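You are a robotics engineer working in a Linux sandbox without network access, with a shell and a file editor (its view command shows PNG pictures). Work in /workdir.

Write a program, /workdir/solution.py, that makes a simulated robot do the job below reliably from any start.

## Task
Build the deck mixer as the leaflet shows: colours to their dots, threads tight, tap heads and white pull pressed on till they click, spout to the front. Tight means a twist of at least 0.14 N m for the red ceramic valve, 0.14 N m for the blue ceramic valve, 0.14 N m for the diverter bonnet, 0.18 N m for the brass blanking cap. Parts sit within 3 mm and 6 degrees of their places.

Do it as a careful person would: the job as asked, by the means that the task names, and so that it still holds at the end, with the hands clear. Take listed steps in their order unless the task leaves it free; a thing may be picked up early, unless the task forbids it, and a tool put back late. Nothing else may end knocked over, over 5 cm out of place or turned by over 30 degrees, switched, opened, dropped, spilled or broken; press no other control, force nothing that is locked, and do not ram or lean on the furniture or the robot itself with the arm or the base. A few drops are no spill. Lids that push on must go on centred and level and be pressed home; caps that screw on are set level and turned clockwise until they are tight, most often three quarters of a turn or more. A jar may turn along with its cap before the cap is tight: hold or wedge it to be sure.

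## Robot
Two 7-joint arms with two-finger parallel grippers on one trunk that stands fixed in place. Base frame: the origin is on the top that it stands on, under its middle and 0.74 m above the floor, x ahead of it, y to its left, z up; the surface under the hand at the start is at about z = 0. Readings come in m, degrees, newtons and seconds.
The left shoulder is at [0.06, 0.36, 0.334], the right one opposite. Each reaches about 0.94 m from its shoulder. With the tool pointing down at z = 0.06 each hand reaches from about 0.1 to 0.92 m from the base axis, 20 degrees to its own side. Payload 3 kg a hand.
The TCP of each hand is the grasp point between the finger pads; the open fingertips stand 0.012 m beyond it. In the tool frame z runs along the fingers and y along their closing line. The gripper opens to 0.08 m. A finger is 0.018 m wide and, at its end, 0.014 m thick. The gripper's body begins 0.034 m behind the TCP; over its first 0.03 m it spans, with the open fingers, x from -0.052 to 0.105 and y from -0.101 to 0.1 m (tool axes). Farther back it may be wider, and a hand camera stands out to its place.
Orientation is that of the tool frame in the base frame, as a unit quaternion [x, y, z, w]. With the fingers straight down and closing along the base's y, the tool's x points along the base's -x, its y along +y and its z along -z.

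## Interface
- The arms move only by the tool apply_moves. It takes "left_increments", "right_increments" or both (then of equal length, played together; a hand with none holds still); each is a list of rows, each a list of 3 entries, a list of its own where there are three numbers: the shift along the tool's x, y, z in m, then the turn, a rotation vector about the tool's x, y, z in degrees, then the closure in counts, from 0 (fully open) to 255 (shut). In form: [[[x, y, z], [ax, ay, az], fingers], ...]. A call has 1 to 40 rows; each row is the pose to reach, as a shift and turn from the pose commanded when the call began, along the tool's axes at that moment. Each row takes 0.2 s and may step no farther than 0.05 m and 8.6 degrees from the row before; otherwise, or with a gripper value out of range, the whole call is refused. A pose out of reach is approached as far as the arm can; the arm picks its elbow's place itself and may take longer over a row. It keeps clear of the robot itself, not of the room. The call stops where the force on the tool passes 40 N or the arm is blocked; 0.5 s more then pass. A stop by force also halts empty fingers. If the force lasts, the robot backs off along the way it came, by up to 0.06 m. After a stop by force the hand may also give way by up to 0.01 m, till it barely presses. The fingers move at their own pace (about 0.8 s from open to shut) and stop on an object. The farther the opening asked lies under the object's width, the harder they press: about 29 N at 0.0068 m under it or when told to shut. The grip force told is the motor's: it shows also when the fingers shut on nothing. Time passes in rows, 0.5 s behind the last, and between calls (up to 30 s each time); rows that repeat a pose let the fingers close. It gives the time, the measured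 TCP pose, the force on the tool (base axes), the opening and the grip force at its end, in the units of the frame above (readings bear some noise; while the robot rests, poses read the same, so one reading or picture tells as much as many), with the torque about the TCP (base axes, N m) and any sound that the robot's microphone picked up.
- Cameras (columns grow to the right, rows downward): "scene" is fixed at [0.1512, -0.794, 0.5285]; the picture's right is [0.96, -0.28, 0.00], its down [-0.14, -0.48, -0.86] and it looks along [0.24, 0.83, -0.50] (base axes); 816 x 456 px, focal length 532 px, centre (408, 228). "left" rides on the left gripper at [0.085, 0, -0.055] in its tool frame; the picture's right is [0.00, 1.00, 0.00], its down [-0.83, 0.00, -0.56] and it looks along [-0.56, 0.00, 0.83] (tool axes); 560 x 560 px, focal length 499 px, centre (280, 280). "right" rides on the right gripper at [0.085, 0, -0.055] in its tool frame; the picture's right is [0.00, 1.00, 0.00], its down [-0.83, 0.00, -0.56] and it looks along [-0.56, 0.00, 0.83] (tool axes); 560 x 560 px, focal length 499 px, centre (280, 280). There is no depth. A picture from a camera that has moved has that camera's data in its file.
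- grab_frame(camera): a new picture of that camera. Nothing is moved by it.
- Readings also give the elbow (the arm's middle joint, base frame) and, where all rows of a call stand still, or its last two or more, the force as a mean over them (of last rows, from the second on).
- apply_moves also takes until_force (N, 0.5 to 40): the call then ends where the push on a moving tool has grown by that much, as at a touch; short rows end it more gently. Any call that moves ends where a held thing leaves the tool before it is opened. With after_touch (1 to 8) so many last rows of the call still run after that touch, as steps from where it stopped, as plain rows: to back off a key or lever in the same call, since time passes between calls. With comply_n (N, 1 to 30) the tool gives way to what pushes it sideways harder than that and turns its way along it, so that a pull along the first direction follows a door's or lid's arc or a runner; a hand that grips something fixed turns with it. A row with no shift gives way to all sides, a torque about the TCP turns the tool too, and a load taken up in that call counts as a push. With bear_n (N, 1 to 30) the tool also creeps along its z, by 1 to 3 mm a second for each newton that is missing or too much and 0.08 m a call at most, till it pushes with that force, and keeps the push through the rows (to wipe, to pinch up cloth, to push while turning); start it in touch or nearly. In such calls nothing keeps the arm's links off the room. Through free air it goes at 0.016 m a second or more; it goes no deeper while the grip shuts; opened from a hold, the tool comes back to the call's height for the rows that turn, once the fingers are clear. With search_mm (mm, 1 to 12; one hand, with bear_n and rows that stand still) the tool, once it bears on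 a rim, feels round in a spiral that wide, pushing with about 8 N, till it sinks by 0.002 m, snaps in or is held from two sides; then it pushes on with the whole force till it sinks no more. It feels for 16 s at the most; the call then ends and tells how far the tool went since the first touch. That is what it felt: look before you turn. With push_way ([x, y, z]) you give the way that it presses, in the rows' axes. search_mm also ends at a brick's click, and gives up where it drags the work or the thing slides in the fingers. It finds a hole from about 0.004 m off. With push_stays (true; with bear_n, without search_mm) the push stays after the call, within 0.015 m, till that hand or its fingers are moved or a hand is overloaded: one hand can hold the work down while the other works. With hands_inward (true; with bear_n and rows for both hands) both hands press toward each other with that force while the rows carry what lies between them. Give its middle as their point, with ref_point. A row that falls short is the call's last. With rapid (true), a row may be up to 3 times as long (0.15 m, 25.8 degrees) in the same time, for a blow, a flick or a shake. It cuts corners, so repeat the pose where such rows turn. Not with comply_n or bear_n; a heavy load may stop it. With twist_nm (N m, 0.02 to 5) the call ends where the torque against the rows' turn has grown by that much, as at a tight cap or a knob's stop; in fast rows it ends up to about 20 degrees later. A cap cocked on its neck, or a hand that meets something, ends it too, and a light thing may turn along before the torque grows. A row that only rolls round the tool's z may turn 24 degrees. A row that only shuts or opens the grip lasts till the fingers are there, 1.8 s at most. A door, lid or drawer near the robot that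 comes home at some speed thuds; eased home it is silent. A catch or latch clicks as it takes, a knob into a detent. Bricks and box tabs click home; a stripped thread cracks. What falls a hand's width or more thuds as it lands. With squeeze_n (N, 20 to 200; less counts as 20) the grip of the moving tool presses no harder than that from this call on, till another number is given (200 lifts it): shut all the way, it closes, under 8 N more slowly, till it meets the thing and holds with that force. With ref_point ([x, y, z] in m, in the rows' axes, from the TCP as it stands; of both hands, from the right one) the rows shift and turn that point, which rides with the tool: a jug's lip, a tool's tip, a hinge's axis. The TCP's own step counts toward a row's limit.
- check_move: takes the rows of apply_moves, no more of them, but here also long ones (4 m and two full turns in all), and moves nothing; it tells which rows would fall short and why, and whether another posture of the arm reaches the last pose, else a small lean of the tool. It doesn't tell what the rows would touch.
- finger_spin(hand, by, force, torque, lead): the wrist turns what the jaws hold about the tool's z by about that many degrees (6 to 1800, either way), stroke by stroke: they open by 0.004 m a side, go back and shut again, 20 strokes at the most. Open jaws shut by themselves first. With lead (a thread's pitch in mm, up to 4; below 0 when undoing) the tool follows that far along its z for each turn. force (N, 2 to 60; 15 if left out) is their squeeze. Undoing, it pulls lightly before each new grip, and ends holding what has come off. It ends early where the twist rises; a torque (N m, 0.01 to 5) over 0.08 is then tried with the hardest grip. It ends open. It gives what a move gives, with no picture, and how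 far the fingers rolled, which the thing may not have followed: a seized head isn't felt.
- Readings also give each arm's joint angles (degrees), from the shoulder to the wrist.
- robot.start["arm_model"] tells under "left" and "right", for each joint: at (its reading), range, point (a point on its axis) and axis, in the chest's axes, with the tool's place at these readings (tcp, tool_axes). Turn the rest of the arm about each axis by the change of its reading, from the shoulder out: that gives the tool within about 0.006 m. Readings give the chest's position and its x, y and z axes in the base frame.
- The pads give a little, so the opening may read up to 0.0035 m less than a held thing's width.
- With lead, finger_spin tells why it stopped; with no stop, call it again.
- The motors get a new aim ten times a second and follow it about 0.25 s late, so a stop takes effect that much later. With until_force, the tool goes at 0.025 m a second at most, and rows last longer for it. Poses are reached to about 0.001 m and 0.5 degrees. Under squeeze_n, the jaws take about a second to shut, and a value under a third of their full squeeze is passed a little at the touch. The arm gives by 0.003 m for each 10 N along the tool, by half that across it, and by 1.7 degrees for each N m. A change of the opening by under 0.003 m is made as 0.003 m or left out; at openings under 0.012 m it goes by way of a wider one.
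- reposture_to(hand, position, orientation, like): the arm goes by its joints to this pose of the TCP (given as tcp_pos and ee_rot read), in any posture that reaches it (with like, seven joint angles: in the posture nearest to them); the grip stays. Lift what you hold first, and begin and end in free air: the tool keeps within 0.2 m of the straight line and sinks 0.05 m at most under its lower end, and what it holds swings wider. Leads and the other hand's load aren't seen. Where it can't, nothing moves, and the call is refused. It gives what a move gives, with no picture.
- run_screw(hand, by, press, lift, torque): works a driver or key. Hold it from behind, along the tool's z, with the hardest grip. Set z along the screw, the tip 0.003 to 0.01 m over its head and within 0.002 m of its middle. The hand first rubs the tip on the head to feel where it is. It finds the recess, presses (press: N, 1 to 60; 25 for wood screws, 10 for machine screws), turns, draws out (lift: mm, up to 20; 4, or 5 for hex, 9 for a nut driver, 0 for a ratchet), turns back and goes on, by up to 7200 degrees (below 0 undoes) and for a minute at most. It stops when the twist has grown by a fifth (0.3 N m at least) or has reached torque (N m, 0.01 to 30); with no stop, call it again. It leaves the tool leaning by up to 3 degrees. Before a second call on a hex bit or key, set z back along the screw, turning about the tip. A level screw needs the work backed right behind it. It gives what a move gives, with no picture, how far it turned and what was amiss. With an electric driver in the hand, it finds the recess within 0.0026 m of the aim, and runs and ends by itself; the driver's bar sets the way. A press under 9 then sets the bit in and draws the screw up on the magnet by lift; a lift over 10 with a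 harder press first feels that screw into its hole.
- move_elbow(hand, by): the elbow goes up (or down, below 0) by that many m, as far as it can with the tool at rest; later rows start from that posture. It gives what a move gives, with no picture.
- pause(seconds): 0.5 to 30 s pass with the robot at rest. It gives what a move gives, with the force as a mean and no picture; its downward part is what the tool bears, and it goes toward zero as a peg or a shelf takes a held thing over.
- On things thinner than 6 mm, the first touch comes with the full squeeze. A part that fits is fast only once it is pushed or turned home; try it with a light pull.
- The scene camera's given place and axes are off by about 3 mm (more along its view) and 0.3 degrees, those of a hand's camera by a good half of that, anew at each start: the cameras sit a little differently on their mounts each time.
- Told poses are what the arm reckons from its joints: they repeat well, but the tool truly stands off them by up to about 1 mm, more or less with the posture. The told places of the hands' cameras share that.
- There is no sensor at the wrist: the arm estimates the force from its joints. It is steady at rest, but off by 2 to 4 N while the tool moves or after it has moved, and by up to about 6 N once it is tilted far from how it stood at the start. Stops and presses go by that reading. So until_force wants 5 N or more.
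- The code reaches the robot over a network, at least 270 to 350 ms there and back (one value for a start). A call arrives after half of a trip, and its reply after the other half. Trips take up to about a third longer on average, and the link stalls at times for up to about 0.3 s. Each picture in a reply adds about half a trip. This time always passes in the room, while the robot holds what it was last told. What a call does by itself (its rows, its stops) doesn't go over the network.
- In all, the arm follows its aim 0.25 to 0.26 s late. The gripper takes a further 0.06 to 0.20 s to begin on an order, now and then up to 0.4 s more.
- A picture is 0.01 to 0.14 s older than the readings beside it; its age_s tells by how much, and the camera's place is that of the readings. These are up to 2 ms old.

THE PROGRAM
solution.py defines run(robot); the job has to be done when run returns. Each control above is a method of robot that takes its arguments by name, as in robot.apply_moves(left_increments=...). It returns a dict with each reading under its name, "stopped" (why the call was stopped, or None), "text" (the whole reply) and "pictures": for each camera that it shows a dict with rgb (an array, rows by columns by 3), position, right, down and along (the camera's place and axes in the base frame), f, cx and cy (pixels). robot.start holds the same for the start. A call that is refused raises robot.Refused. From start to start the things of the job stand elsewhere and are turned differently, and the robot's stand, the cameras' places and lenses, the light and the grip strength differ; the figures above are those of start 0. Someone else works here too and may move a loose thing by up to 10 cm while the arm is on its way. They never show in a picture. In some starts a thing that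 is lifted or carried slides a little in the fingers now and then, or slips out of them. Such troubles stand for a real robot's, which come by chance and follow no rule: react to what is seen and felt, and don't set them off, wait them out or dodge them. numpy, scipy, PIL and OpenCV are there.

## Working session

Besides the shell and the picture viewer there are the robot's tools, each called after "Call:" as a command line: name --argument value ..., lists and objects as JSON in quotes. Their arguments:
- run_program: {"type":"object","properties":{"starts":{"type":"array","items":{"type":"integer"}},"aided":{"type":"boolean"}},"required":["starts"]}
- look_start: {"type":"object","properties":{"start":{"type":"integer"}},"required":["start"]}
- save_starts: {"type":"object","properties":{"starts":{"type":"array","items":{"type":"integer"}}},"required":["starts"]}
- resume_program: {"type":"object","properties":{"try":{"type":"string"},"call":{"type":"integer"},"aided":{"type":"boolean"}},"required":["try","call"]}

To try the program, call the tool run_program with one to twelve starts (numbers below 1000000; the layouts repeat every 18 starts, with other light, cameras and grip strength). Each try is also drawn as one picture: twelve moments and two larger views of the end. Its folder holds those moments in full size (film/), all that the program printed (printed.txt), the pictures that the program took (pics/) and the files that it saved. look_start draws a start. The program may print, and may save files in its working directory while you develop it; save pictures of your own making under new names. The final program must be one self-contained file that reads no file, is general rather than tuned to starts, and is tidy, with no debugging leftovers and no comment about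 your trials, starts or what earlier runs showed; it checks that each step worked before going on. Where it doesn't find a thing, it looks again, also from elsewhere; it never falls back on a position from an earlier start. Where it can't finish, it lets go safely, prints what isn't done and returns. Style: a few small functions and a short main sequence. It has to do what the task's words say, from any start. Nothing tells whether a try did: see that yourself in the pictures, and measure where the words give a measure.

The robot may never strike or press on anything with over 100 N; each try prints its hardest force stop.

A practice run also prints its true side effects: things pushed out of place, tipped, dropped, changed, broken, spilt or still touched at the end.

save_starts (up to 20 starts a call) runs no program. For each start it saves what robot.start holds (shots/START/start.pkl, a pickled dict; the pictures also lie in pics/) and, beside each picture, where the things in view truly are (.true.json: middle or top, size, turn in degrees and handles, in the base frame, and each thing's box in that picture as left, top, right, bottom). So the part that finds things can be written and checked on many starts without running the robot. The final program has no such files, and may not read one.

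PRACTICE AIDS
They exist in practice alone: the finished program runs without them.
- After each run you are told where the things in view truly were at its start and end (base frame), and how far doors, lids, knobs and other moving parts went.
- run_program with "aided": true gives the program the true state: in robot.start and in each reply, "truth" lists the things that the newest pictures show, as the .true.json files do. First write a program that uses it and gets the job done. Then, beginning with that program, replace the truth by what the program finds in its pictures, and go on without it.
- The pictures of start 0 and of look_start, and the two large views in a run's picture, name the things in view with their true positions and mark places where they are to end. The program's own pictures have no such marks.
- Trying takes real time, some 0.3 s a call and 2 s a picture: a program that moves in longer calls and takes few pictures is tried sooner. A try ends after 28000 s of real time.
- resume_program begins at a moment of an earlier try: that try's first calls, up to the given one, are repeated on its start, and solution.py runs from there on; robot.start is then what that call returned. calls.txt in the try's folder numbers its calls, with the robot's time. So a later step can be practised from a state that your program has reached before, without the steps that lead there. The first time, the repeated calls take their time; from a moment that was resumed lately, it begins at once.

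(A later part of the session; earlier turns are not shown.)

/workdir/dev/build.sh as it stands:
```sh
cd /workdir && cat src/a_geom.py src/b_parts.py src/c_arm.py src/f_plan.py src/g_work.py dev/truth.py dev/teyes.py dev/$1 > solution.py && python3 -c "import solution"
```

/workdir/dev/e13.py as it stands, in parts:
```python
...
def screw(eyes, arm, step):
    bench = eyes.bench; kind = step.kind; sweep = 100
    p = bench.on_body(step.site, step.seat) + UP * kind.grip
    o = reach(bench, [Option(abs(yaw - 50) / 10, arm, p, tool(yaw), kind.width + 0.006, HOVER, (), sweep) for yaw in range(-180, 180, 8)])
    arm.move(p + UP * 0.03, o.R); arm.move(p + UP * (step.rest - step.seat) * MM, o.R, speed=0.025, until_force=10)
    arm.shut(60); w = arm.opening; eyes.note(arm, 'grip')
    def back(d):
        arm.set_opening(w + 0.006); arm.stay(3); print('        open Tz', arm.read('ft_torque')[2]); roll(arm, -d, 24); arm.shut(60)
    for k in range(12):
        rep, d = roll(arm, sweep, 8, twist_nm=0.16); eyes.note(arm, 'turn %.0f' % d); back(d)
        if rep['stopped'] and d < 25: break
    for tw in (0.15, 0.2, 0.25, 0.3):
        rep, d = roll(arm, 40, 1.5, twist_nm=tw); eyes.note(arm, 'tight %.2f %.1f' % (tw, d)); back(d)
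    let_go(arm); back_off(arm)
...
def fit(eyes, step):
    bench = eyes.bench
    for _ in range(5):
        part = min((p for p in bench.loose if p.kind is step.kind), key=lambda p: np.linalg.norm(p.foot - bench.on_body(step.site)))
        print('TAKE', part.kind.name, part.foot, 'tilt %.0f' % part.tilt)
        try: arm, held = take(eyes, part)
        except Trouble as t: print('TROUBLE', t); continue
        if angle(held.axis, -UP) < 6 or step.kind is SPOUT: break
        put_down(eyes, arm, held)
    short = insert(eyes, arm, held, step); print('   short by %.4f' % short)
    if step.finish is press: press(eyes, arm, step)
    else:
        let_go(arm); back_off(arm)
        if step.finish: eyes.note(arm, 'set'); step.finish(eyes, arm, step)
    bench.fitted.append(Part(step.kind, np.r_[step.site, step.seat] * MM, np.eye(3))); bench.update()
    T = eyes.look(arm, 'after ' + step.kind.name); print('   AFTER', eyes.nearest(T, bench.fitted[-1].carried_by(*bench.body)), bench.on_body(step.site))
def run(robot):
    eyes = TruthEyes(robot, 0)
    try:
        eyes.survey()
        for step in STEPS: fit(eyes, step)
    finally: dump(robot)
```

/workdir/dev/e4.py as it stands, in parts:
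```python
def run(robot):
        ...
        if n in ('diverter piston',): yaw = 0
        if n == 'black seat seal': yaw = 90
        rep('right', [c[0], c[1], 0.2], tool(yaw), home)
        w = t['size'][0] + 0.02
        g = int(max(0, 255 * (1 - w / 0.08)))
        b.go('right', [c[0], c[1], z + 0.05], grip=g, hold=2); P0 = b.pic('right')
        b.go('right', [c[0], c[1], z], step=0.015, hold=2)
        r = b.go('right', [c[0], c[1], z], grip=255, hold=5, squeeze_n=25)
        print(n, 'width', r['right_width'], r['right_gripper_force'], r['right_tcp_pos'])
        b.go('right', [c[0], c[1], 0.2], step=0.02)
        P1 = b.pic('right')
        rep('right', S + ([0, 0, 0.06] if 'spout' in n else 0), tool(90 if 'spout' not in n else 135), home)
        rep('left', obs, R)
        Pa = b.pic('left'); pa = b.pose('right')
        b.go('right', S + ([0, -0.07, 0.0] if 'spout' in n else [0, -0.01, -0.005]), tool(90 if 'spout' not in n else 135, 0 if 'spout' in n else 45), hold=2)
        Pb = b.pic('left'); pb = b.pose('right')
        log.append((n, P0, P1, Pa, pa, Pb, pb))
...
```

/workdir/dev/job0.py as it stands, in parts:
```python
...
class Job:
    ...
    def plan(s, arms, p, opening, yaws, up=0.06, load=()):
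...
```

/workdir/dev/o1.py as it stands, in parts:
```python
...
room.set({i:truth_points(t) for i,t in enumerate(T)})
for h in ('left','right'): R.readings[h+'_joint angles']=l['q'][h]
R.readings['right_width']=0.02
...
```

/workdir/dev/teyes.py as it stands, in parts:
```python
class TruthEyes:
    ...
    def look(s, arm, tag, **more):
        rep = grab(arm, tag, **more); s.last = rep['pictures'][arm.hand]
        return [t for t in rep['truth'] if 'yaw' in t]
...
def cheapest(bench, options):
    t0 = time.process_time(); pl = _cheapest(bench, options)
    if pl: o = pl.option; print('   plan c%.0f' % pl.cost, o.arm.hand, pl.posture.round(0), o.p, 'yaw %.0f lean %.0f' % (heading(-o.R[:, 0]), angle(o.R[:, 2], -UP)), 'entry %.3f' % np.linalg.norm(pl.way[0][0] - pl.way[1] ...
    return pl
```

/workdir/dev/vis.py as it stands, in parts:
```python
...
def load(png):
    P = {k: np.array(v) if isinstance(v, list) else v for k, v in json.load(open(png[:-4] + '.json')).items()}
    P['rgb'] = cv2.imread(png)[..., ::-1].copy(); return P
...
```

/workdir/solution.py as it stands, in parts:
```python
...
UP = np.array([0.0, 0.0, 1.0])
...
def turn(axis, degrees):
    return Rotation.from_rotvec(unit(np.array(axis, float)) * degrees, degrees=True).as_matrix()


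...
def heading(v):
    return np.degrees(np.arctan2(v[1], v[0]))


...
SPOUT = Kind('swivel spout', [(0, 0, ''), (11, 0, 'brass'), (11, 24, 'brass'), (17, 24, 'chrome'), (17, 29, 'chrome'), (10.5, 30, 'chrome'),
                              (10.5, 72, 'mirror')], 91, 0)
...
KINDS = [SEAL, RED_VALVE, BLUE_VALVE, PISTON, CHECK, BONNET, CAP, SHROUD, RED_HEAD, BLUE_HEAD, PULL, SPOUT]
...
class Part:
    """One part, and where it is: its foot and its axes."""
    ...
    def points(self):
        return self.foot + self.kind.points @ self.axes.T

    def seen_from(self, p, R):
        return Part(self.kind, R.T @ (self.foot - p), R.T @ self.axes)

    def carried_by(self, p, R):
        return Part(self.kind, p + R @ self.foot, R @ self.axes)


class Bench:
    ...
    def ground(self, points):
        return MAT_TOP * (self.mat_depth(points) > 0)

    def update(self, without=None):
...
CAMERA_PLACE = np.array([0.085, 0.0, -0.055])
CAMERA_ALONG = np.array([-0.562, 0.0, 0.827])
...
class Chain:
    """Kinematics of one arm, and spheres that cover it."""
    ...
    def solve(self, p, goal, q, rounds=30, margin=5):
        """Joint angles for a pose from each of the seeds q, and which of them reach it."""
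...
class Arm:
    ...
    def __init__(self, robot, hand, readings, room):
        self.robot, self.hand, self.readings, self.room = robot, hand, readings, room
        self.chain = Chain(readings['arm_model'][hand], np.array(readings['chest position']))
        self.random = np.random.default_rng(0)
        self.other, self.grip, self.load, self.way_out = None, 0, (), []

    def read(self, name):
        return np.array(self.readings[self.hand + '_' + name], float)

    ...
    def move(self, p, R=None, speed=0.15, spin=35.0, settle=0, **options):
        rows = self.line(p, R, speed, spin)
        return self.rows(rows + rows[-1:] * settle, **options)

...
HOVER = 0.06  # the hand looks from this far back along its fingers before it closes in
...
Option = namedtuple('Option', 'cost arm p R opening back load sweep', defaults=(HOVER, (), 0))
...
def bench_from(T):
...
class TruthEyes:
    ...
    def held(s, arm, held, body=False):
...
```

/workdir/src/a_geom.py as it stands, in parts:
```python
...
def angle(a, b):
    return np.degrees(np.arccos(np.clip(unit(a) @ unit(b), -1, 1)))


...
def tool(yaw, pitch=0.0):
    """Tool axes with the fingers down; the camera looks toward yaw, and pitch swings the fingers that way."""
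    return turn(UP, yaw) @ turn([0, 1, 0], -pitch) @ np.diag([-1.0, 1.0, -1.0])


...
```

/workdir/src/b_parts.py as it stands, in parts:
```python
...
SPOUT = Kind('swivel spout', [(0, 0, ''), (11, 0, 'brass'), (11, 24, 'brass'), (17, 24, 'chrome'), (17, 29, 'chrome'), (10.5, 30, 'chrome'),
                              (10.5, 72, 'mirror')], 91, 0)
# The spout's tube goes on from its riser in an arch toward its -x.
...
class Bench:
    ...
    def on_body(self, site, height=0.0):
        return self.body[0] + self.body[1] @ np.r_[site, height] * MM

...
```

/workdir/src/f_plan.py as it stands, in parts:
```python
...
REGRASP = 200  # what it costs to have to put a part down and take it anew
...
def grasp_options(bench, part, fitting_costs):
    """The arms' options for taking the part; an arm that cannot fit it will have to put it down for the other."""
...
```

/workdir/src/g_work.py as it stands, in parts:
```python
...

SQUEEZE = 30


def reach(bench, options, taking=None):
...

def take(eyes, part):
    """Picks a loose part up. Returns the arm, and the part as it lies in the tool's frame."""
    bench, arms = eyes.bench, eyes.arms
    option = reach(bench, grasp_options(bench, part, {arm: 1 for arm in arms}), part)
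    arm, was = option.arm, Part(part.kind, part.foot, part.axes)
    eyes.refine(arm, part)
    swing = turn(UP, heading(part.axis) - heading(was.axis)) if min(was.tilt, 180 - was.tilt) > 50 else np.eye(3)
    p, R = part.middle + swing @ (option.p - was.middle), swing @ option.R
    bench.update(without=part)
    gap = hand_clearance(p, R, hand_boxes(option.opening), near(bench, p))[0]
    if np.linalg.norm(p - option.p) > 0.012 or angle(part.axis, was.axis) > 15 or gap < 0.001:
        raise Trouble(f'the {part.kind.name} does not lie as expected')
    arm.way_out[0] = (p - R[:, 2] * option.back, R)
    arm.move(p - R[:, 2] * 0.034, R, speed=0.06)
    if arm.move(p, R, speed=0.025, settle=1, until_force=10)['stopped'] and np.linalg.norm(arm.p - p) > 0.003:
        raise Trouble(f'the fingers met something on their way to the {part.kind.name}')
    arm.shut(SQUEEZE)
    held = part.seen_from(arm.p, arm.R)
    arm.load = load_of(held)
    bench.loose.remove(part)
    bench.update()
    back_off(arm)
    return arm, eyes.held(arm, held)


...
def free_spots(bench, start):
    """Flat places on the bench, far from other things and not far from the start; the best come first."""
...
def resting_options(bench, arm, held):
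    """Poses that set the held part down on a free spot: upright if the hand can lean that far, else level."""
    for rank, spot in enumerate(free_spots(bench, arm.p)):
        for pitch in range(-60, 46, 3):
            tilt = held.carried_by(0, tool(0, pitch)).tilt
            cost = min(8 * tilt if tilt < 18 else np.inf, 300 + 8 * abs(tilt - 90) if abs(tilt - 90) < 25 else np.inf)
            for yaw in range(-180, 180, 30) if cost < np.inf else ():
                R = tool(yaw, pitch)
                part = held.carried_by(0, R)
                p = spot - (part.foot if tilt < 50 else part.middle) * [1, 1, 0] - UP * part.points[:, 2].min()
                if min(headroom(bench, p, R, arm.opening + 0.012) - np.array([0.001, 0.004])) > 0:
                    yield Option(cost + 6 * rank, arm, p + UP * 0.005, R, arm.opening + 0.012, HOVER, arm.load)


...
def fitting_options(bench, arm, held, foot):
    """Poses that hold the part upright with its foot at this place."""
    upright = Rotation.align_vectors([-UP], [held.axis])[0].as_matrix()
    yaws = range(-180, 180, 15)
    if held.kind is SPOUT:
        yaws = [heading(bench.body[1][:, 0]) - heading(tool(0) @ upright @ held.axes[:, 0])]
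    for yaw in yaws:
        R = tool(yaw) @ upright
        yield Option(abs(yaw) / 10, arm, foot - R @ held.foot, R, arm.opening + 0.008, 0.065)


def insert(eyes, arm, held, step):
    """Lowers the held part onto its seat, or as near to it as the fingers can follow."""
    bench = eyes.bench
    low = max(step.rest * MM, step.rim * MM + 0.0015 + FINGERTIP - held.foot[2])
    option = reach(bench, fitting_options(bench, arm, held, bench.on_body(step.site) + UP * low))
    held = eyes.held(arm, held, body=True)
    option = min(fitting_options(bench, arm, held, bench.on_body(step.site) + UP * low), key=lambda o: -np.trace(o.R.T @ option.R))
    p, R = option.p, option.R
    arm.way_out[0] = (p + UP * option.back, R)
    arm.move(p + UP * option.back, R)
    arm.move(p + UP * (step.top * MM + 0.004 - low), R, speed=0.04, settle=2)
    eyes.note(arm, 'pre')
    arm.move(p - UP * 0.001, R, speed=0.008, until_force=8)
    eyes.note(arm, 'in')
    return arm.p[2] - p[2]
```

```bash
cd /workdir && python3 - <<'E'
s=open('src/g_work.py').read()
s=s.replace("yield Option(abs(yaw) / 10, arm, foot - R @ held.foot, R, arm.opening + 0.008, 0.065)","yield Option(abs(yaw) / 10, arm, foot - R @ held.foot + UP * SHY, R, arm.opening + 0.008)")
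s=s.replace("p, R = option.p, option.R\n    arm.way_out[0] = (p + UP * option.back, R)\n    arm.move(p + UP * option.back, R)","p, R = option.p - UP * SHY, option.R\n    arm.way_out[0] = (option.p + UP * HOVER, R)\n    arm.move(*arm.way_out[0])")
s=s.replace("SQUEEZE = 30\n","SQUEEZE = 30\nSHY = 0.005  # planned poses stop this far over a surface; the rest of the way is felt\n")
s=s.replace("p + UP * 0.005, R, arm.opening + 0.012","p + UP * SHY, R, arm.opening + 0.012")
open('src/g_work.py','w').write(s)
E
cat > dev/fake.py <<'E'
"""kinematic stand-in for dry runs of the planning"""
import sys, pickle, numpy as np, time
src = open('/workdir/solution.py').read(); exec(src)
class Fake:
    class Refused(Exception): pass
    def __init__(s, k):
        s.start = pickle.load(open(f'/workdir/shots/{k}/start.pkl', 'rb'))
        s.chain = {h: Chain(s.start['arm_model'][h], np.array(s.start['chest position'])) for h in ('left', 'right')}
        s.q = {h: np.array(s.start[h + '_joint angles'], float) for h in s.chain}; s.w = {h: 0.08 for h in s.chain}; s.held = {}; s.clock = 0
        T = pickle.load(open(f'/workdir/dev/t{k}.pkl', 'rb')); s.b = bench_from(T); s.fixed = [t for t in T if 'body' in t['name'] or 'leaflet' in t['name']]
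        rng = np.random.default_rng(k)
        for kind in KINDS:
            while sum(p.kind is kind for p in s.b.loose) < kind.count:
                s.b.update(); foot = free_spots(s.b, s.b.body[0] + [0, 0.3, 0])[0]; s.b.loose.append(Part(kind, foot, np.eye(3)))
        s.start.update(s.reply())
    def pose(s, h): p, R = s.chain[h].pose(s.q[h]); return p[0], R[0]
    def reply(s, stopped=None, text=''):
        d = dict(stopped=stopped, text=text, clock=s.clock)
        for h in s.q:
            p, R = s.pose(h); d.update({h + '_tcp_pos': p, h + '_ee_rot': Rotation.from_matrix(R).as_quat(), h + '_joint angles': s.q[h], h + '_width': s.w[h], h + '_wrist_force': np.zeros(3), h + '_ft_torque': np.zeros(3), h + '_gripper_force': 0})
        return d
    def goto(s, h, p, R, seed=None):
        q, ok = s.chain[h].solve(p, R, s.q[h] if seed is None else seed, margin=1)
        if not ok[0]: print('!!! FAKE unreachable', h, p, s.q[h].round(0))
        s.q[h] = q[0]
        if h in s.held: part, rel = s.held[h]; n = rel.carried_by(*s.pose(h)); part.foot, part.axes = n.foot, n.axes
    def apply_moves(s, left_increments=None, right_increments=None, **o):
        h, rows = ('left', left_increments) if left_increments else ('right', right_increments)
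        assert 1 <= len(rows) <= 40
        p0, R0 = s.pose(h); s.clock += 1
        for sh, tw, g in rows:
            s.clock += 0.2; s.goto(h, p0 + R0 @ sh, R0 @ Rotation.from_rotvec(tw, degrees=True).as_matrix()); w = 0.08 * (1 - g / 255); p, R = s.pose(h)
            if h in s.held:
                part = s.held[h][0]
                if w > s.w[h]:
                    del s.held[h]; s.w[h] = w
                    if part.points[:, 2].min() < 0.02:
                        m = part.middle; part.axes = np.eye(3) if part.tilt < 25 else turn(UP, heading(part.axis)) @ turn([0, 1, 0], 90)
                        if part.tilt > 25: part.foot = m - part.axis * part.kind.height / 2
                        part.foot[2] += s.b.ground(part.foot) - part.points[:, 2].min()
            else:
                part = min(s.b.loose, key=lambda x: np.linalg.norm(x.points - p, axis=1).min())
                if g == 255 and np.linalg.norm(part.points - p, axis=1).min() < 0.02: s.held[h] = part, part.seen_from(p, R); s.w[h] = part.kind.width or 0.02
                else: s.w[h] = w
        return s.reply('the torque grew' if 'twist_nm' in o and np.random.rand() < 0.3 else None, 'click' if 'bear_n' in o else '')
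    def reposture_to(s, hand, position, orientation, like):
        s.clock += 2.2; s.goto(hand, np.array(position), Rotation.from_quat(orientation).as_matrix(), np.array(like)); return s.reply()
    def check_move(s, **a): return dict(text='ok')
    def grab_frame(s, camera):
        p, R = s.pose(camera); T = list(s.fixed)
        for x in s.b.loose:
            c = x.middle; yaw = heading(x.axis) + 90
            if x.kind is SPOUT: c = x.foot - x.axes @ [0.046, 0, -0.0645]; yaw = heading(x.axes[:, 0]) - 90
            T.append(dict(name=x.kind.name, centre=c.round(4).tolist(), yaw=yaw, tilt=round(x.tilt), foot_top_z=[round(x.foot[2], 4), 0]))
        P = dict(rgb=np.zeros((560, 560, 3), np.uint8), position=p + R @ CAMERA_PLACE, right=R[:, 1], along=R @ CAMERA_ALONG, down=np.cross(R @ CAMERA_ALONG, R[:, 1]), f=499, cx=280, cy=280)
        return dict(s.reply(), pictures={camera: P}, truth=T)
def dump(robot): pass
for k in sys.argv[1:]:
    t0 = time.time(); f = Fake(int(k)); print('=== layout', k)
    try: run(f)
    except Trouble as t: print('!!! FAILED', k, t)
    print('=== done', k, 'clock %.0f cpu %.0f' % (f.clock, time.time() - t0))
E
sh dev/build.sh e13.py; python3 dev/fake.py 10 2>&1 | grep -v "^      \|note\|open Tz" | cut -c1-170 | tail -90
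```

```text
   refine [0.255, 0.155, 0.0285] 90.0 0 moved [0. 0. 0.]
   held [0.255, 0.155, 0.0885] -26.814916657224032 0 off [ 0. -0. -0.] tilt 0
   plan c126 right [-25. -64.  80. 169.  75.  67. -13.] [ 0.2985 -0.195   0.086 ] yaw -0 lean 0 entry 0.000 0.7s
   held [0.2985, -0.195, 0.1335] -89.76525889416567 0 off [ 0. -0. -0.] tilt 0
   short by -0.0010
   plan c106 right [-26. -63.  81. 169.  75.  65. -58.] [ 0.2985 -0.195   0.081 ] yaw 44 lean 0 entry 0.000 2.0s
   AFTER {'name': 'blue ceramic valve', 'centre': [0.2991, -0.1958, 0.0669], 'yaw': np.float64(1.6750248474849911), 'tilt': 0, 'foot_top_z': [np.float64(0.0444), 0]} [ 0.
TAKE diverter piston [ 0.397 -0.011  0.006] tilt 0
   plan c19 left [ 43.  16.   4. 137.  -3.  26.  65.] [ 0.397 -0.011  0.04 ] yaw 15 lean 0 entry 0.000 0.4s
   refine [0.397, -0.011, 0.0275] 90.0 0 moved [0. 0. 0.]
   held [0.397, -0.011, 0.0875] 242.3492468240246 0 off [ 0.  0. -0.] tilt 0
   plan c19 left [ 51.  12.   5. 137.  -2.  31.  58.] [ 0.3405 -0.059   0.075 ] yaw 0 lean 0 entry 0.000 0.1s
   held [0.3405, -0.059, 0.1225] 215.12584933045315 0 off [-0. -0. -0.] tilt 0
   short by -0.0010
   AFTER {'name': 'diverter piston', 'centre': [0.3405, -0.059, 0.0565], 'yaw': np.float64(66.57532215776365), 'tilt': 0, 'foot_top_z': [np.float64(0.035), 0]} [ 0.3405 -
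TAKE green check valve [ 0.412 -0.201  0.006] tilt 0
   plan c10 left [ 57.  38.   1. 101.  -1.  41.  -2.] [ 0.412 -0.201  0.034] yaw -60 lean 0 entry 0.000 0.3s
   refine [0.412, -0.201, 0.018] 90.0 0 moved [0. 0. 0.]
   held [0.412, -0.201, 0.078] 212.27499909752277 0 off [ 0. -0. -0.] tilt 0
   plan c36 left [ 60.  20.  -0. 124.   0.  36.  60.] [ 0.3405 -0.131   0.072 ] yaw -0 lean 0 entry 0.000 0.1s
   held [0.3405, -0.131, 0.116] 209.58313545326752 0 off [-0. -0. -0.] tilt 0
   short by -0.0010
   AFTER {'name': 'green check valve', 'centre': [0.3405, -0.131, 0.05], 'yaw': np.float64(29.865494008648177), 'tilt': 0, 'foot_top_z': [np.float64(0.038), 0]} [ 0.3405 
TAKE diverter bonnet [0.407 0.316 0.   ] tilt 0
   plan c16 right [63. 57. -0. 68.  0. 55.  3.] [0.407 0.316 0.017] yaw 60 lean 0 entry 0.000 0.9s
   refine [0.407, 0.316, 0.008] 90.0 0 moved [0. 0. 0.]
   held [0.407, 0.316, 0.068] -30.378742992406984 0 off [ 0. -0. -0.] tilt 0
   plan c29 right [ 49.   1.  -2. 154.   0.  25.  47.] [ 0.3405 -0.059   0.07  ] yaw -0 lean 0 entry 0.000 0.2s
   held [0.3405, -0.059, 0.121] -89.75834762613857 0 off [-0.  0.  0.] tilt 0
   short by -0.0010
   plan c40 right [ 31.   1.  16. 154.  -1.  24. -44.] [ 0.3405 -0.059   0.065 ] yaw 92 lean 0 entry 0.000 0.7s
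   AFTER {'name': 'diverter bonnet', 'centre': [0.3405, -0.059, 0.055], 'yaw': np.float64(261.23461089370795), 'tilt': 0, 'foot_top_z': [np.float64(0.047), 0]} [ 0.3405 -
TAKE brass blanking cap [ 0.447 -0.286  0.006] tilt 0
   plan c9 right [ 11.   7.  -0. 157.   0.  16. -19.] [ 0.447 -0.286  0.026] yaw 30 lean 0 entry 0.000 0.3s
   refine [0.447, -0.286, 0.0165] 90.0 0 moved [0. 0. 0.]
   held [0.447, -0.286, 0.0765] -65.55535982813487 0 off [ 0.  0. -0.] tilt 0
   plan c32 right [ 37.  -7.   2. 163.   1.  24.  39.] [ 0.3405 -0.131   0.073 ] yaw 0 lean 0 entry 0.000 0.5s
   held [0.3405, -0.131, 0.1235] -89.75835562909651 0 off [0. 0. 0.] tilt 0
   short by -0.0010
   plan c69 right [ 63.  -7. -25. 163.  -7.  23.  32.] [ 0.3405 -0.131   0.068 ] yaw 12 lean 0 entry 0.000 1.2s
   AFTER {'name': 'brass blanking cap', 'centre': [0.3404, -0.131, 0.0571], 'yaw': np.float64(231.0829626960712), 'tilt': 0, 'foot_top_z': [np.float64(0.0466), 0]} [ 0.34
TAKE chrome shroud [0.174 0.128 0.   ] tilt 0
   plan c11 right [ 73.  17.   4. 137.  -3.  26.  34.] [0.174 0.128 0.033] yaw 45 lean 0 entry 0.000 0.7s
   refine [0.174, 0.128, 0.0185] 90.0 0 moved [0. 0. 0.]
   held [0.174, 0.128, 0.0785] -40.934846927599494 0 off [ 0. -0. -0.] tilt 0
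   plan c7 right [ 57.   3.  -0. 150.   0.  27.  57.] [0.2985 0.005  0.074 ] yaw -0 lean 0 entry 0.000 0.0s
   held [0.2985, 0.005, 0.1195] -89.48421568080667 0 off [ 0. -0. -0.] tilt 0
   short by -0.0010
   AFTER {'name': 'chrome shroud', 'centre': [0.2985, 0.005, 0.0535], 'yaw': np.float64(264.0031400362275), 'tilt': 0, 'foot_top_z': [np.float64(0.035), 0]} [0.2985 0.005
TAKE chrome shroud [ 0.414 -0.508  0.   ] tilt 0
   plan c21 right [-25.   4.   2. 159.  -1.  17. -82.] [ 0.414 -0.508  0.033] yaw 60 lean 0 entry 0.000 0.4s
   refine [0.414, -0.508, 0.0185] 90.0 0 moved [0. 0. 0.]
   held [0.414, -0.508, 0.0785] -62.86724086867079 0 off [ 0.  0. -0.] tilt 0
   plan c119 right [-26. -61.  82. 169.  76.  63. -14.] [ 0.2985 -0.195   0.074 ] yaw -0 lean 0 entry 0.000 0.7s
   held [0.2985, -0.195, 0.1195] -89.77322362679584 0 off [-0.  0. -0.] tilt 0
   short by -0.0010
   AFTER {'name': 'chrome shroud', 'centre': [0.2985, -0.195, 0.0535], 'yaw': np.float64(259.6414343149062), 'tilt': 0, 'foot_top_z': [np.float64(0.035), 0]} [ 0.2985 -0.
TAKE red tap head [0.33  0.19  0.006] tilt 0
   plan c27 right [ 61.  31.   3. 113.  -2.  35. -10.] [0.33  0.19  0.028] yaw 75 lean 0 entry 0.000 1.0s
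   refine [0.33, 0.19, 0.019] 90.0 0 moved [0. 0. 0.]
   held [0.33, 0.19, 0.079] -16.86249392947441 0 off [ 0.  0. -0.] tilt 0
   plan c10 right [ 60.  -1.  -3. 150.  -0.  31.  42.] [0.2985 0.005  0.097 ] yaw 15 lean 0 entry 0.000 0.1s
   held [0.2985, 0.005, 0.148] -74.7575894944442 0 off [ 0.  0. -0.] tilt 0
   short by -0.0010
   AFTER {'name': 'red tap head', 'centre': [0.2985, 0.005, 0.082], 'yaw': np.float64(-83.31101283276732), 'tilt': 0, 'foot_top_z': [np.float64(0.069), 0]} [0.2985 0.005 
TAKE blue tap head [ 0.255 -0.415  0.006] tilt 0
   plan c167 right [-37.  10.  31. 161. 153. -11.  35.] [ 0.255 -0.415  0.028] yaw 165 lean 0 entry 0.000 1.1s
   refine [0.255, -0.415, 0.019] 90.0 0 moved [0. 0. 0.]
   held [0.255, -0.415, 0.0549] 172.3544779455463 0 off [0. 0. 0.] tilt 0
   plan c118 right [-24. -65.  77. 169.  72.  68. -13.] [ 0.2985 -0.195   0.0971] yaw 0 lean 0 entry 0.000 0.7s
   held [0.2985, -0.195, 0.148] -89.7588650830655 0 off [-0. -0.  0.] tilt 0
   short by -0.0010
   AFTER {'name': 'blue tap head', 'centre': [0.2985, -0.195, 0.082], 'yaw': np.float64(262.7568404938754), 'tilt': 0, 'foot_top_z': [np.float64(0.069), 0]} [ 0.2985 -0.1
TAKE white diverter pull [0.415 0.21  0.006] tilt 0
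   plan c18 left [ 25.   7.  -2. 158.   1.  15.  -8.] [0.415  0.21   0.0215] yaw -30 lean 0 entry 0.000 1.0s
   refine [0.415, 0.21, 0.015] 90.0 0 moved [0. 0. 0.]
   held [0.415, 0.21, 0.075] 233.9092012274491 0 off [ 0. -0. -0.] tilt 0
   plan c24 left [ 58.  11.  -2. 137.   1.  33.  56.] [ 0.3405 -0.059   0.0845] yaw 0 lean 0 entry 0.000 0.1s
   held [0.3405, -0.059, 0.138] 212.3730467048179 0 off [-0. -0. -0.] tilt 0
   short by -0.0010
   AFTER {'name': 'white diverter pull', 'centre': [0.3405, -0.059, 0.072], 'yaw': np.float64(22.58040734553242), 'tilt': 0, 'foot_top_z': [np.float64(0.063), 0]} [ 0.340
TAKE swivel spout [ 0.4403 -0.4     0.006 ] tilt 3
   plan c33 right [ -2. -11.  -5. 164.  -1.  25.  -5.] [ 0.4306 -0.4     0.0966] yaw -0 lean 3 entry 0.000 0.1s
   refine [0.391, -0.4, 0.068] -90.0 3 moved [0. 0. 0.]
   held [0.3879, -0.4, 0.1279] -89.9983967991777 3 off [ 0.046  -0.     -0.0285] tilt 3
   plan c41 right [ 34. -21.  17. 163.  10.  37.  42.] [ 0.2935 -0.095   0.133 ] yaw -0 lean 0 entry 0.000 0.0s
   held [0.2525, -0.095, 0.1665] -89.99999874672507 0 off [ 0.046  -0.     -0.0285] tilt 0
   short by -0.0010
   AFTER {'name': 'swivel spout', 'centre': [0.2525, -0.095, 0.1005], 'yaw': np.float64(-89.99950097996773), 'tilt': 0, 'foot_top_z': [np.float64(0.036), 0]} [ 0.2985 -0.
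=== done 10 clock 1246 cpu 31
```

```bash
cd /workdir && python3 - <<'E'
s=open('src/g_work.py').read()
s=s.replace('def take(eyes, part):','def take(eyes, part, costs):').replace("grasp_options(bench, part, {arm: 1 for arm in arms})","grasp_options(bench, part, costs)").replace("    bench, arms = eyes.bench, eyes.arms\n","    bench = eyes.bench\n")
s=s.replace('''def insert(''','''def fitting_costs(bench, arms, step):
    """What it would cost each arm to fit the step's part; at REGRASP it had better leave that to the other arm."""
    held = Part(step.kind, UP * step.kind.grip, tool(0))
    plans = [cheapest(bench, fitting_options(bench, arm, held, bench.on_body(step.site, step.rim + 12 if step.rim else step.rest))) for arm in arms]
    costs = [plan.cost if plan else 1000 for plan in plans]
    return {arm: min(REGRASP, 1 + 2.5 * (cost - min(costs))) for arm, cost in zip(arms, costs)}


def insert(''')
s=s.replace("yield Option(abs(yaw) / 10, arm, foot - R @ held.foot + UP * SHY, R, arm.opening + 0.008)","yield Option(abs(yaw) / 10, arm, foot - R @ held.foot + UP * SHY, R, held.kind.width + 0.008)")
open('src/g_work.py','w').write(s)
s=open('dev/e13.py').read()
s=s.replace("    for _ in range(5):\n","    costs = fitting_costs(bench, eyes.arms, step)\n    for _ in range(5):\n").replace("take(eyes, part)","take(eyes, part, costs)").replace("if angle(held.axis, -UP) < 6 or step.kind is SPOUT: break","if angle(held.axis, -UP) < 6 and costs[arm] < REGRASP or step.kind is SPOUT: break")
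s=s.replace("HOVER, (), sweep) for yaw in range(-180, 180, 8)])","HOVER, (), sweep) for yaw in range(-180, 180, 8) for arm in eyes.arms]); arm = o.arm")
s=s.replace("T = eyes.look(arm, 'after '","arm = min(eyes.arms, key=lambda a: a.p[2]); T = eyes.look(arm, 'after '")
open('dev/e13.py','w').write(s)
s=open('src/b_parts.py').read()
s=s.replace("(10.5, 72, 'mirror')], 91, 0)","(10.5, 72, 'mirror')], 91, 0)")
open('src/b_parts.py','w').write(s)
E
sh dev/build.sh e13.py; python3 dev/fake.py 10 2>&1 | grep  "plan\|TAKE\|!!!\|===\|Error" | cut -c1-170 | tail -90
```

```text
=== layout 10
   plan c15 left [ 57.   0.  -1. 151.   0.  29.  56.] [0.2985 0.005  0.086 ] yaw -0 lean 0 entry 0.000 0.2s
   plan c12 right [ 55.   1.   2. 150.  -0.  29.  57.] [0.2985 0.005  0.086 ] yaw -0 lean 0 entry 0.000 0.1s
TAKE black seat seal [0.325 0.105 0.006] tilt 0
   plan c13 right [ 60.  23.   1. 130.  -1.  27. -29.] [0.325 0.105 0.023] yaw 90 lean 0 entry 0.000 0.3s
   plan c35 right [ 57.   4.   0. 150.  -0.  26.  57.] [0.2985 0.005  0.07  ] yaw 0 lean 0 entry 0.000 0.1s
   plan c18 left [ 66.  24.   1. 115.  -1.  41.  67.] [ 0.2985 -0.195   0.086 ] yaw -0 lean 0 entry 0.000 0.2s
   plan c124 right [-25. -64.  80. 169.  75.  67.   2.] [ 0.2985 -0.195   0.086 ] yaw -15 lean 0 entry 0.000 0.7s
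TAKE black seat seal [ 0.227 -0.489  0.   ] tilt 0
   plan c256 right [-42.  12.   1. 153.   3.  56.   2.] [ 0.227 -0.489  0.017] yaw -45 lean 42 entry 0.000 6.3s
   plan c45 right [ 57.  48.   3.  85. -22.  85. -21.] [0.415  0.06   0.0281] yaw 90 lean 42 entry 0.000 0.7s
TAKE black seat seal [0.415 0.06  0.006] tilt 0
   plan c17 left [ 42.  15.  -2. 144.   1.  21. -51.] [0.415 0.06  0.023] yaw -90 lean 0 entry 0.000 0.3s
   plan c40 left [ 66.  26.   1. 116.  -1.  39.  52.] [ 0.2985 -0.195   0.07  ] yaw -15 lean 0 entry 0.000 0.1s
   plan c8 left [ 56.  -3.  -0. 151.  -0.  32.  56.] [0.2985 0.005  0.104 ] yaw -0 lean 0 entry 0.000 0.0s
   plan c16 right [ 54.  -2.   3. 149.   0.  32.  57.] [0.2985 0.005  0.104 ] yaw -0 lean 0 entry 0.000 0.2s
TAKE red ceramic valve [ 0.255 -0.345  0.006] tilt 0
   plan c141 left [ 30.  81.  77.  74. -78.  80. -62.] [ 0.255 -0.345  0.041] yaw -165 lean 0 entry 0.015 1.1s
   plan c25 left [ 59.   0.  -3. 151.   0.  29.  56.] [0.2985 0.005  0.086 ] yaw -0 lean 0 entry 0.000 0.5s
   plan c9 left [ 60.   1.  -4. 151.   0.  28. 100.] [0.2985 0.005  0.081 ] yaw 44 lean 0 entry 0.000 0.1s
   plan c10 left [ 67.  22.   0. 115.  -0.  43.  67.] [ 0.2985 -0.195   0.104 ] yaw -0 lean 0 entry 0.000 0.0s
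   plan c119 right [-24. -67.  76. 169.  72.  70.   2.] [ 0.2985 -0.195   0.104 ] yaw -15 lean 0 entry 0.000 0.7s
TAKE blue ceramic valve [0.255 0.155 0.006] tilt 0
   plan c99 left [  90.   16.  -52.  148. -150.  -25.  -33.] [0.255 0.155 0.041] yaw 135 lean 0 entry 0.000 1.2s
   plan c21 left [ 69.  24.  -2. 115.   1.  41.  66.] [ 0.2985 -0.195   0.086 ] yaw 0 lean 0 entry 0.000 0.3s
   plan c13 left [ 66.  24.   0. 116.  -0.  40.  95.] [ 0.2985 -0.195   0.081 ] yaw 28 lean 0 entry 0.000 0.5s
   plan c8 left [ 53.   8.   3. 136.  -1.  36.  57.] [ 0.3405 -0.059   0.105 ] yaw -0 lean 0 entry 0.000 0.0s
   plan c15 right [ 47.  -5.  -0. 154.  -0.  31.  32.] [ 0.3405 -0.059   0.105 ] yaw 15 lean 0 entry 0.000 0.2s
TAKE diverter piston [ 0.397 -0.011  0.006] tilt 0
   plan c9 left [ 49.  16.  -1. 137.   1.  26.  62.] [ 0.397 -0.011  0.04 ] yaw 15 lean 0 entry 0.000 0.1s
   plan c19 left [ 52.  12.   4. 137.  -2.  31.  57.] [ 0.3405 -0.059   0.075 ] yaw 0 lean 0 entry 0.000 0.1s
   plan c8 left [ 55.  17.   6. 124.  -3.  39.  62.] [ 0.3405 -0.131   0.099 ] yaw -0 lean 0 entry 0.000 0.0s
   plan c35 right [ 38. -12.   1. 163.   0.  29.   9.] [ 0.3405 -0.131   0.099 ] yaw 30 lean 0 entry 0.000 0.6s
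TAKE green check valve [ 0.412 -0.201  0.006] tilt 0
   plan c10 left [ 59.  38.  -1. 101.   1.  41.  -3.] [ 0.412 -0.201  0.034] yaw -60 lean 0 entry 0.000 0.1s
   plan c36 left [ 60.  20.   1. 124.  -0.  36.  61.] [ 0.3405 -0.131   0.072 ] yaw -0 lean 0 entry 0.000 0.1s
   plan c19 left [ 56.  12.  -0. 137.   0.  31.  56.] [ 0.3405 -0.059   0.07  ] yaw -0 lean 0 entry 0.000 0.1s
   plan c30 right [ 45.   1.   2. 154.  -0.  25.  32.] [ 0.3405 -0.059   0.07  ] yaw 15 lean 0 entry 0.000 0.2s
TAKE diverter bonnet [0.407 0.316 0.   ] tilt 0
   plan c31 left [  7.   4.   0. 165.  -0.  12.  -8.] [0.407 0.316 0.017] yaw -15 lean 0 entry 0.000 0.5s
   plan c25 left [ 56.  12.   1. 137.  -0.  31.  56.] [ 0.3405 -0.059   0.07  ] yaw -0 lean 0 entry 0.000 0.1s
   plan c47 right [ 34.   1.  13. 154.  -1.  24. -44.] [ 0.3405 -0.059   0.065 ] yaw 92 lean 0 entry 0.000 0.9s
   plan c23 left [ 64.  20.  -3. 124.   2.  36.  59.] [ 0.3405 -0.131   0.073 ] yaw -0 lean 0 entry 0.000 0.2s
   plan c33 right [ 32.  -7.   8. 163.   3.  24.  37.] [ 0.3405 -0.131   0.073 ] yaw -0 lean 0 entry 0.000 0.5s
TAKE brass blanking cap [ 0.447 -0.286  0.006] tilt 0
   plan c23 left [ 58.  55.   2.  71.  -2.  54. -90.] [ 0.447 -0.286  0.026] yaw -150 lean 0 entry 0.000 0.2s
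   plan c19 left [ 62.  20.  -1. 124.   1.  36.  45.] [ 0.3405 -0.131   0.073 ] yaw -15 lean 0 entry 0.000 0.1s
   plan c36 left [ 63.  21.  -3. 124.   2.  35.  71.] [ 0.3405 -0.131   0.068 ] yaw 12 lean 0 entry 0.000 1.1s
   plan c7 left [ 57.   2.  -1. 151.   0.  27.  56.] [0.2985 0.005  0.074 ] yaw -0 lean 0 entry 0.000 0.0s
   plan c16 right [ 57.   3.   0. 150.  -0.  27.  27.] [0.2985 0.005  0.074 ] yaw 30 lean 0 entry 0.000 0.2s
TAKE chrome shroud [0.174 0.128 0.   ] tilt 0
   plan c40 right [ 81.  17.  -4. 137.   3.  26.  -0.] [0.174 0.128 0.033] yaw 75 lean 0 entry 0.000 1.0s
   plan c13 right [ 73.   3. -16. 150.   2.  27.  55.] [0.2985 0.005  0.074 ] yaw -0 lean 0 entry 0.000 0.1s
   plan c20 left [ 70.  25.  -3. 116.   2.  39.  50.] [ 0.2985 -0.195   0.074 ] yaw -15 lean 0 entry 0.000 0.3s
   plan c127 right [-26. -62.  82. 169.  77.  64. -14.] [ 0.2985 -0.195   0.074 ] yaw -0 lean 0 entry 0.000 0.7s
TAKE chrome shroud [ 0.414 -0.508  0.   ] tilt 0
   plan c222 right [-25.   4.   2. 159.  -1.  17. -82.] [ 0.414 -0.508  0.033] yaw 60 lean 0 entry 0.000 1.3s
   plan c30 right [  2.  -1.   8. 163.   0.  18.  69.] [ 0.415 -0.3    0.044] yaw -60 lean 0 entry 0.000 0.7s
TAKE chrome shroud [ 0.415 -0.3    0.006] tilt 0
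   plan c17 left [ 62.  52.  -1.  73.   1.  55. -14.] [ 0.415 -0.3    0.039] yaw -75 lean 0 entry 0.000 0.2s
   plan c13 left [ 64.  25.   3. 116.  -2.  39.  68.] [ 0.2984 -0.195   0.074 ] yaw -0 lean 0 entry 0.000 0.1s
   plan c8 left [ 56.  -2.   0. 151.   0.  31.  56.] [0.2985 0.005  0.097 ] yaw -0 lean 0 entry 0.000 0.0s
   plan c17 right [ 60.  -1.  -3. 150.  -0.  31.  42.] [0.2985 0.005  0.097 ] yaw 15 lean 0 entry 0.000 0.2s
TAKE red tap head [0.33  0.19  0.006] tilt 0
   plan c37 right [ 64.  31.  -0. 113.   0.  35. -11.] [0.33  0.19  0.028] yaw 75 lean 0 entry 0.000 1.1s
   plan c10 right [ 58.  -1.  -1. 150.  -0.  31.  42.] [0.2985 0.005  0.097 ] yaw 15 lean 0 entry 0.000 0.1s
   plan c19 left [ 64.  23.   2. 115.  -1.  42.  23.] [ 0.2985 -0.195   0.097 ] yaw -45 lean 0 entry 0.000 0.3s
   plan c123 right [-24. -65.  77. 169.  72.  68.   2.] [ 0.2985 -0.195   0.097 ] yaw -15 lean 0 entry 0.000 0.7s
TAKE blue tap head [ 0.255 -0.415  0.006] tilt 0
   plan c342 right [  12.   10.  -40.  163. -144.  -12.  -33.] [ 0.255 -0.415  0.028] yaw 150 lean 0 entry 0.000 6.5s
   plan c37 right [ 22.   7.   2. 155.  -1.  18.  24.] [ 0.43   -0.195   0.0331] yaw -0 lean 0 entry 0.000 1.3s
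TAKE blue tap head [ 0.43  -0.195  0.006] tilt 0
   plan c15 left [ 56.  39.   0. 100.  -0.  41.  -4.] [ 0.43  -0.195  0.028] yaw -60 lean 0 entry 0.000 0.3s
   plan c11 left [ 64.  23.   3. 115.  -1.  42.  53.] [ 0.2985 -0.195   0.097 ] yaw -15 lean 0 entry 0.000 0.0s
   plan c21 left [ 56.  11.  -0. 137.   0.  33.  56.] [ 0.3405 -0.059   0.0845] yaw -0 lean 0 entry 0.000 0.1s
   plan c31 right [ 48.  -2.  -1. 154.  -0.  28.  17.] [ 0.3405 -0.059   0.0845] yaw 30 lean 0 entry 0.000 0.3s
TAKE white diverter pull [0.415 0.21  0.006] tilt 0
   plan c15 left [ 22.   7.   1. 158.  -0.  15.  23.] [0.415  0.21   0.0215] yaw -0 lean 0 entry 0.000 0.6s
   plan c24 left [ 54.  11.   2. 137.  -1.  33.  57.] [ 0.3405 -0.059   0.0845] yaw 0 lean 0 entry 0.000 0.1s
   plan c6 left [ 58.   6.   5. 134.  -1.  40.  63.] [ 0.2985 -0.095   0.133 ] yaw -0 lean 0 entry 0.000 0.0s
   plan c43 right [ 35. -20.  15. 163.   8.  37.  42.] [ 0.2985 -0.095   0.133 ] yaw -0 lean 0 entry 0.000 0.0s
TAKE swivel spout [ 0.4403 -0.4     0.006 ] tilt 3
   plan c123 right [ -5. -11.  -1. 164.   0.  25.  -6.] [ 0.4306 -0.4     0.0966] yaw -0 lean 3 entry 0.000 0.1s
   plan c35 right [ 49. -20.  -1. 163.  -0.  37.  49.] [ 0.2935 -0.095   0.133 ] yaw -0 lean 0 entry 0.000 0.0s
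=== done 10 clock 1361 cpu 52
```

Call:
run_program --starts '[10]' --aided true

```text
start 10: the program crashed; ended at 1201 s after 686 calls; force stops 0; side effects: mixer blue head is still touched; picture: runs/022_start10/film.png
truly, at the start (base frame, m): chrome mixer body middle [0.316, -0.095, 0.034], turned -90.0 degrees; chrome shroud middle [0.174, 0.128, 0.019], turned -45.0 degrees; black seat seal middle [0.227, -0.489, 0.005], turned 85.0 degrees; chrome shroud middle [0.414, -0.508, 0.019], turned 18.0 degrees; diverter piston middle [0.397, -0.011, 0.028], turned 161.0 degrees; green check valve middle [0.412, -0.201, 0.018], turned 79.0 degrees; swivel spout middle [0.391, -0.4, 0.068], turned -90.0 degrees; red ceramic valve middle [0.255, -0.345, 0.029], turned -90.0 degrees; red tap head middle [0.33, 0.19, 0.019], turned -90.0 degrees; blue ceramic valve middle [0.255, 0.155, 0.029], turned -90.0 degrees; blue tap head middle [0.255, -0.415, 0.019], turned -90.0 degrees; diverter bonnet middle [0.407, 0.316, 0.008], turned 164.0 degrees; white diverter pull middle [0.415, 0.21, 0.015], turned -90.0 degrees; brass blanking cap middle [0.447, -0.286, 0.017], turned -54.0 degrees; mixer leaflet middle [0.616, -0.065, 0.133], turned -89.0 degrees; green parts board middle [0.345, -0.095, 0.015], turned -90.0 degrees
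truly, at the end (base frame, m): chrome mixer body middle [0.315, -0.094, 0.034], turned -90.0 degrees; chrome shroud middle [0.298, 0.006, 0.055], turned -120.0 degrees; chrome shroud middle [0.297, -0.194, 0.056], turned -42.0 degrees; diverter piston middle [0.34, -0.059, 0.057], turned 146.0 degrees; swivel spout middle [0.391, -0.4, 0.068], turned -90.0 degrees; red tap head middle [0.298, 0.006, 0.092], turned -123.0 degrees; blue ceramic valve middle [0.298, -0.194, 0.072], turned 97.0 degrees; blue tap head middle [0.521, -0.428, 0.308], turned 49.0 degrees; diverter bonnet middle [0.34, -0.058, 0.054], turned -39.0 degrees; white diverter pull middle [0.415, 0.21, 0.015], turned -90.0 degrees; brass blanking cap middle [0.34, -0.13, 0.055], turned 9.0 degrees; mixer leaflet middle [0.616, -0.065, 0.133], turned -89.0 degrees
 2. 115.  -1.  42.  53.] [ 0.2975 -0.195   0.097 ] yaw -15 lean 0 entry 0.000 0.3s
   plan c125 right [-24. -67.  77. 169.  73.  70.   2.] [ 0.2975 -0.195   0.097 ] yaw -15 lean 0 entry 0.000 1.0s
TAKE blue tap head [ 0.255 -0.415  0.006] tilt 0
   plan c348 right [-38.  10.  33. 161. 151. -11.  53.] [ 0.255 -0.415  0.028] yaw 150 lean 0 entry 0.000 9.3s
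   refine [0.255, -0.415, 0.019] -90.0 0 moved [0. 0. 0.]
      1181 r apply {'until_force': 10} [ 0.2545 -0.4156  0.0278] yaw 150.1 F [0.5 2.5 2.9] Tz 0.26 w 0.0537 g 0.1  
      1182 r apply {'squeeze_n': 30} [ 0.2546 -0.4156  0.0278] yaw 150.1 F [1.4 0.9 1.8] Tz 0.29 w 0.0408 g 29.1  
   held [0.254, -0.415, 0.055] -90.0 0 off [-0.001   0.0013  0.0005] tilt 0
   plan c40 right [ 22.   6.   2. 155.  -1.  18.  24.] [ 0.4291 -0.195   0.0333] yaw -0 lean 0 entry 0.000 2.0s
Traceback (most recent call last):
  File "solution.py", line 325, in call
    reply = getattr(self.robot, control)(**arguments)
Refused: it found no way there; nothing moved

During handling of the above exception, another exception occurred:

Traceback (most recent call last):
  File "solution.py", line 884, in run
    for step in STEPS: fit(eyes, step)
                       ~~~^^^^^^^^^^^^
  File "solution.py", line 872, in fit
    put_down(eyes, arm, held)
    ~~~~~~~~^^^^^^^^^^^^^^^^^
  File "solution.py", line 675, in put_down
    option = reach(eyes.bench, resting_options(eyes.bench, arm, held))
  File "solution.py", line 601, in reach
    arm.go(plan.posture)
    ~~~~~~^^^^^^^^^^^^^^
  File "solution.py", line 474, in go
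    self.travel(goal)
    ~~~~~~~~~~~^^^^^^
  File "solution.py", line 459, in travel
    reply = self.call('reposture_to', hand=self.hand, position=p[0].tolist(), like=q.tolist(),
  File "solution.py", line 822, in call
    rep = _call(self, control, **a)
  File "solution.py", line 327, in call
    raise Trouble(f'{control} was refused: {refusal}')
<run_path>.Trouble: reposture_to was refused: it found no way there; nothing moved
```

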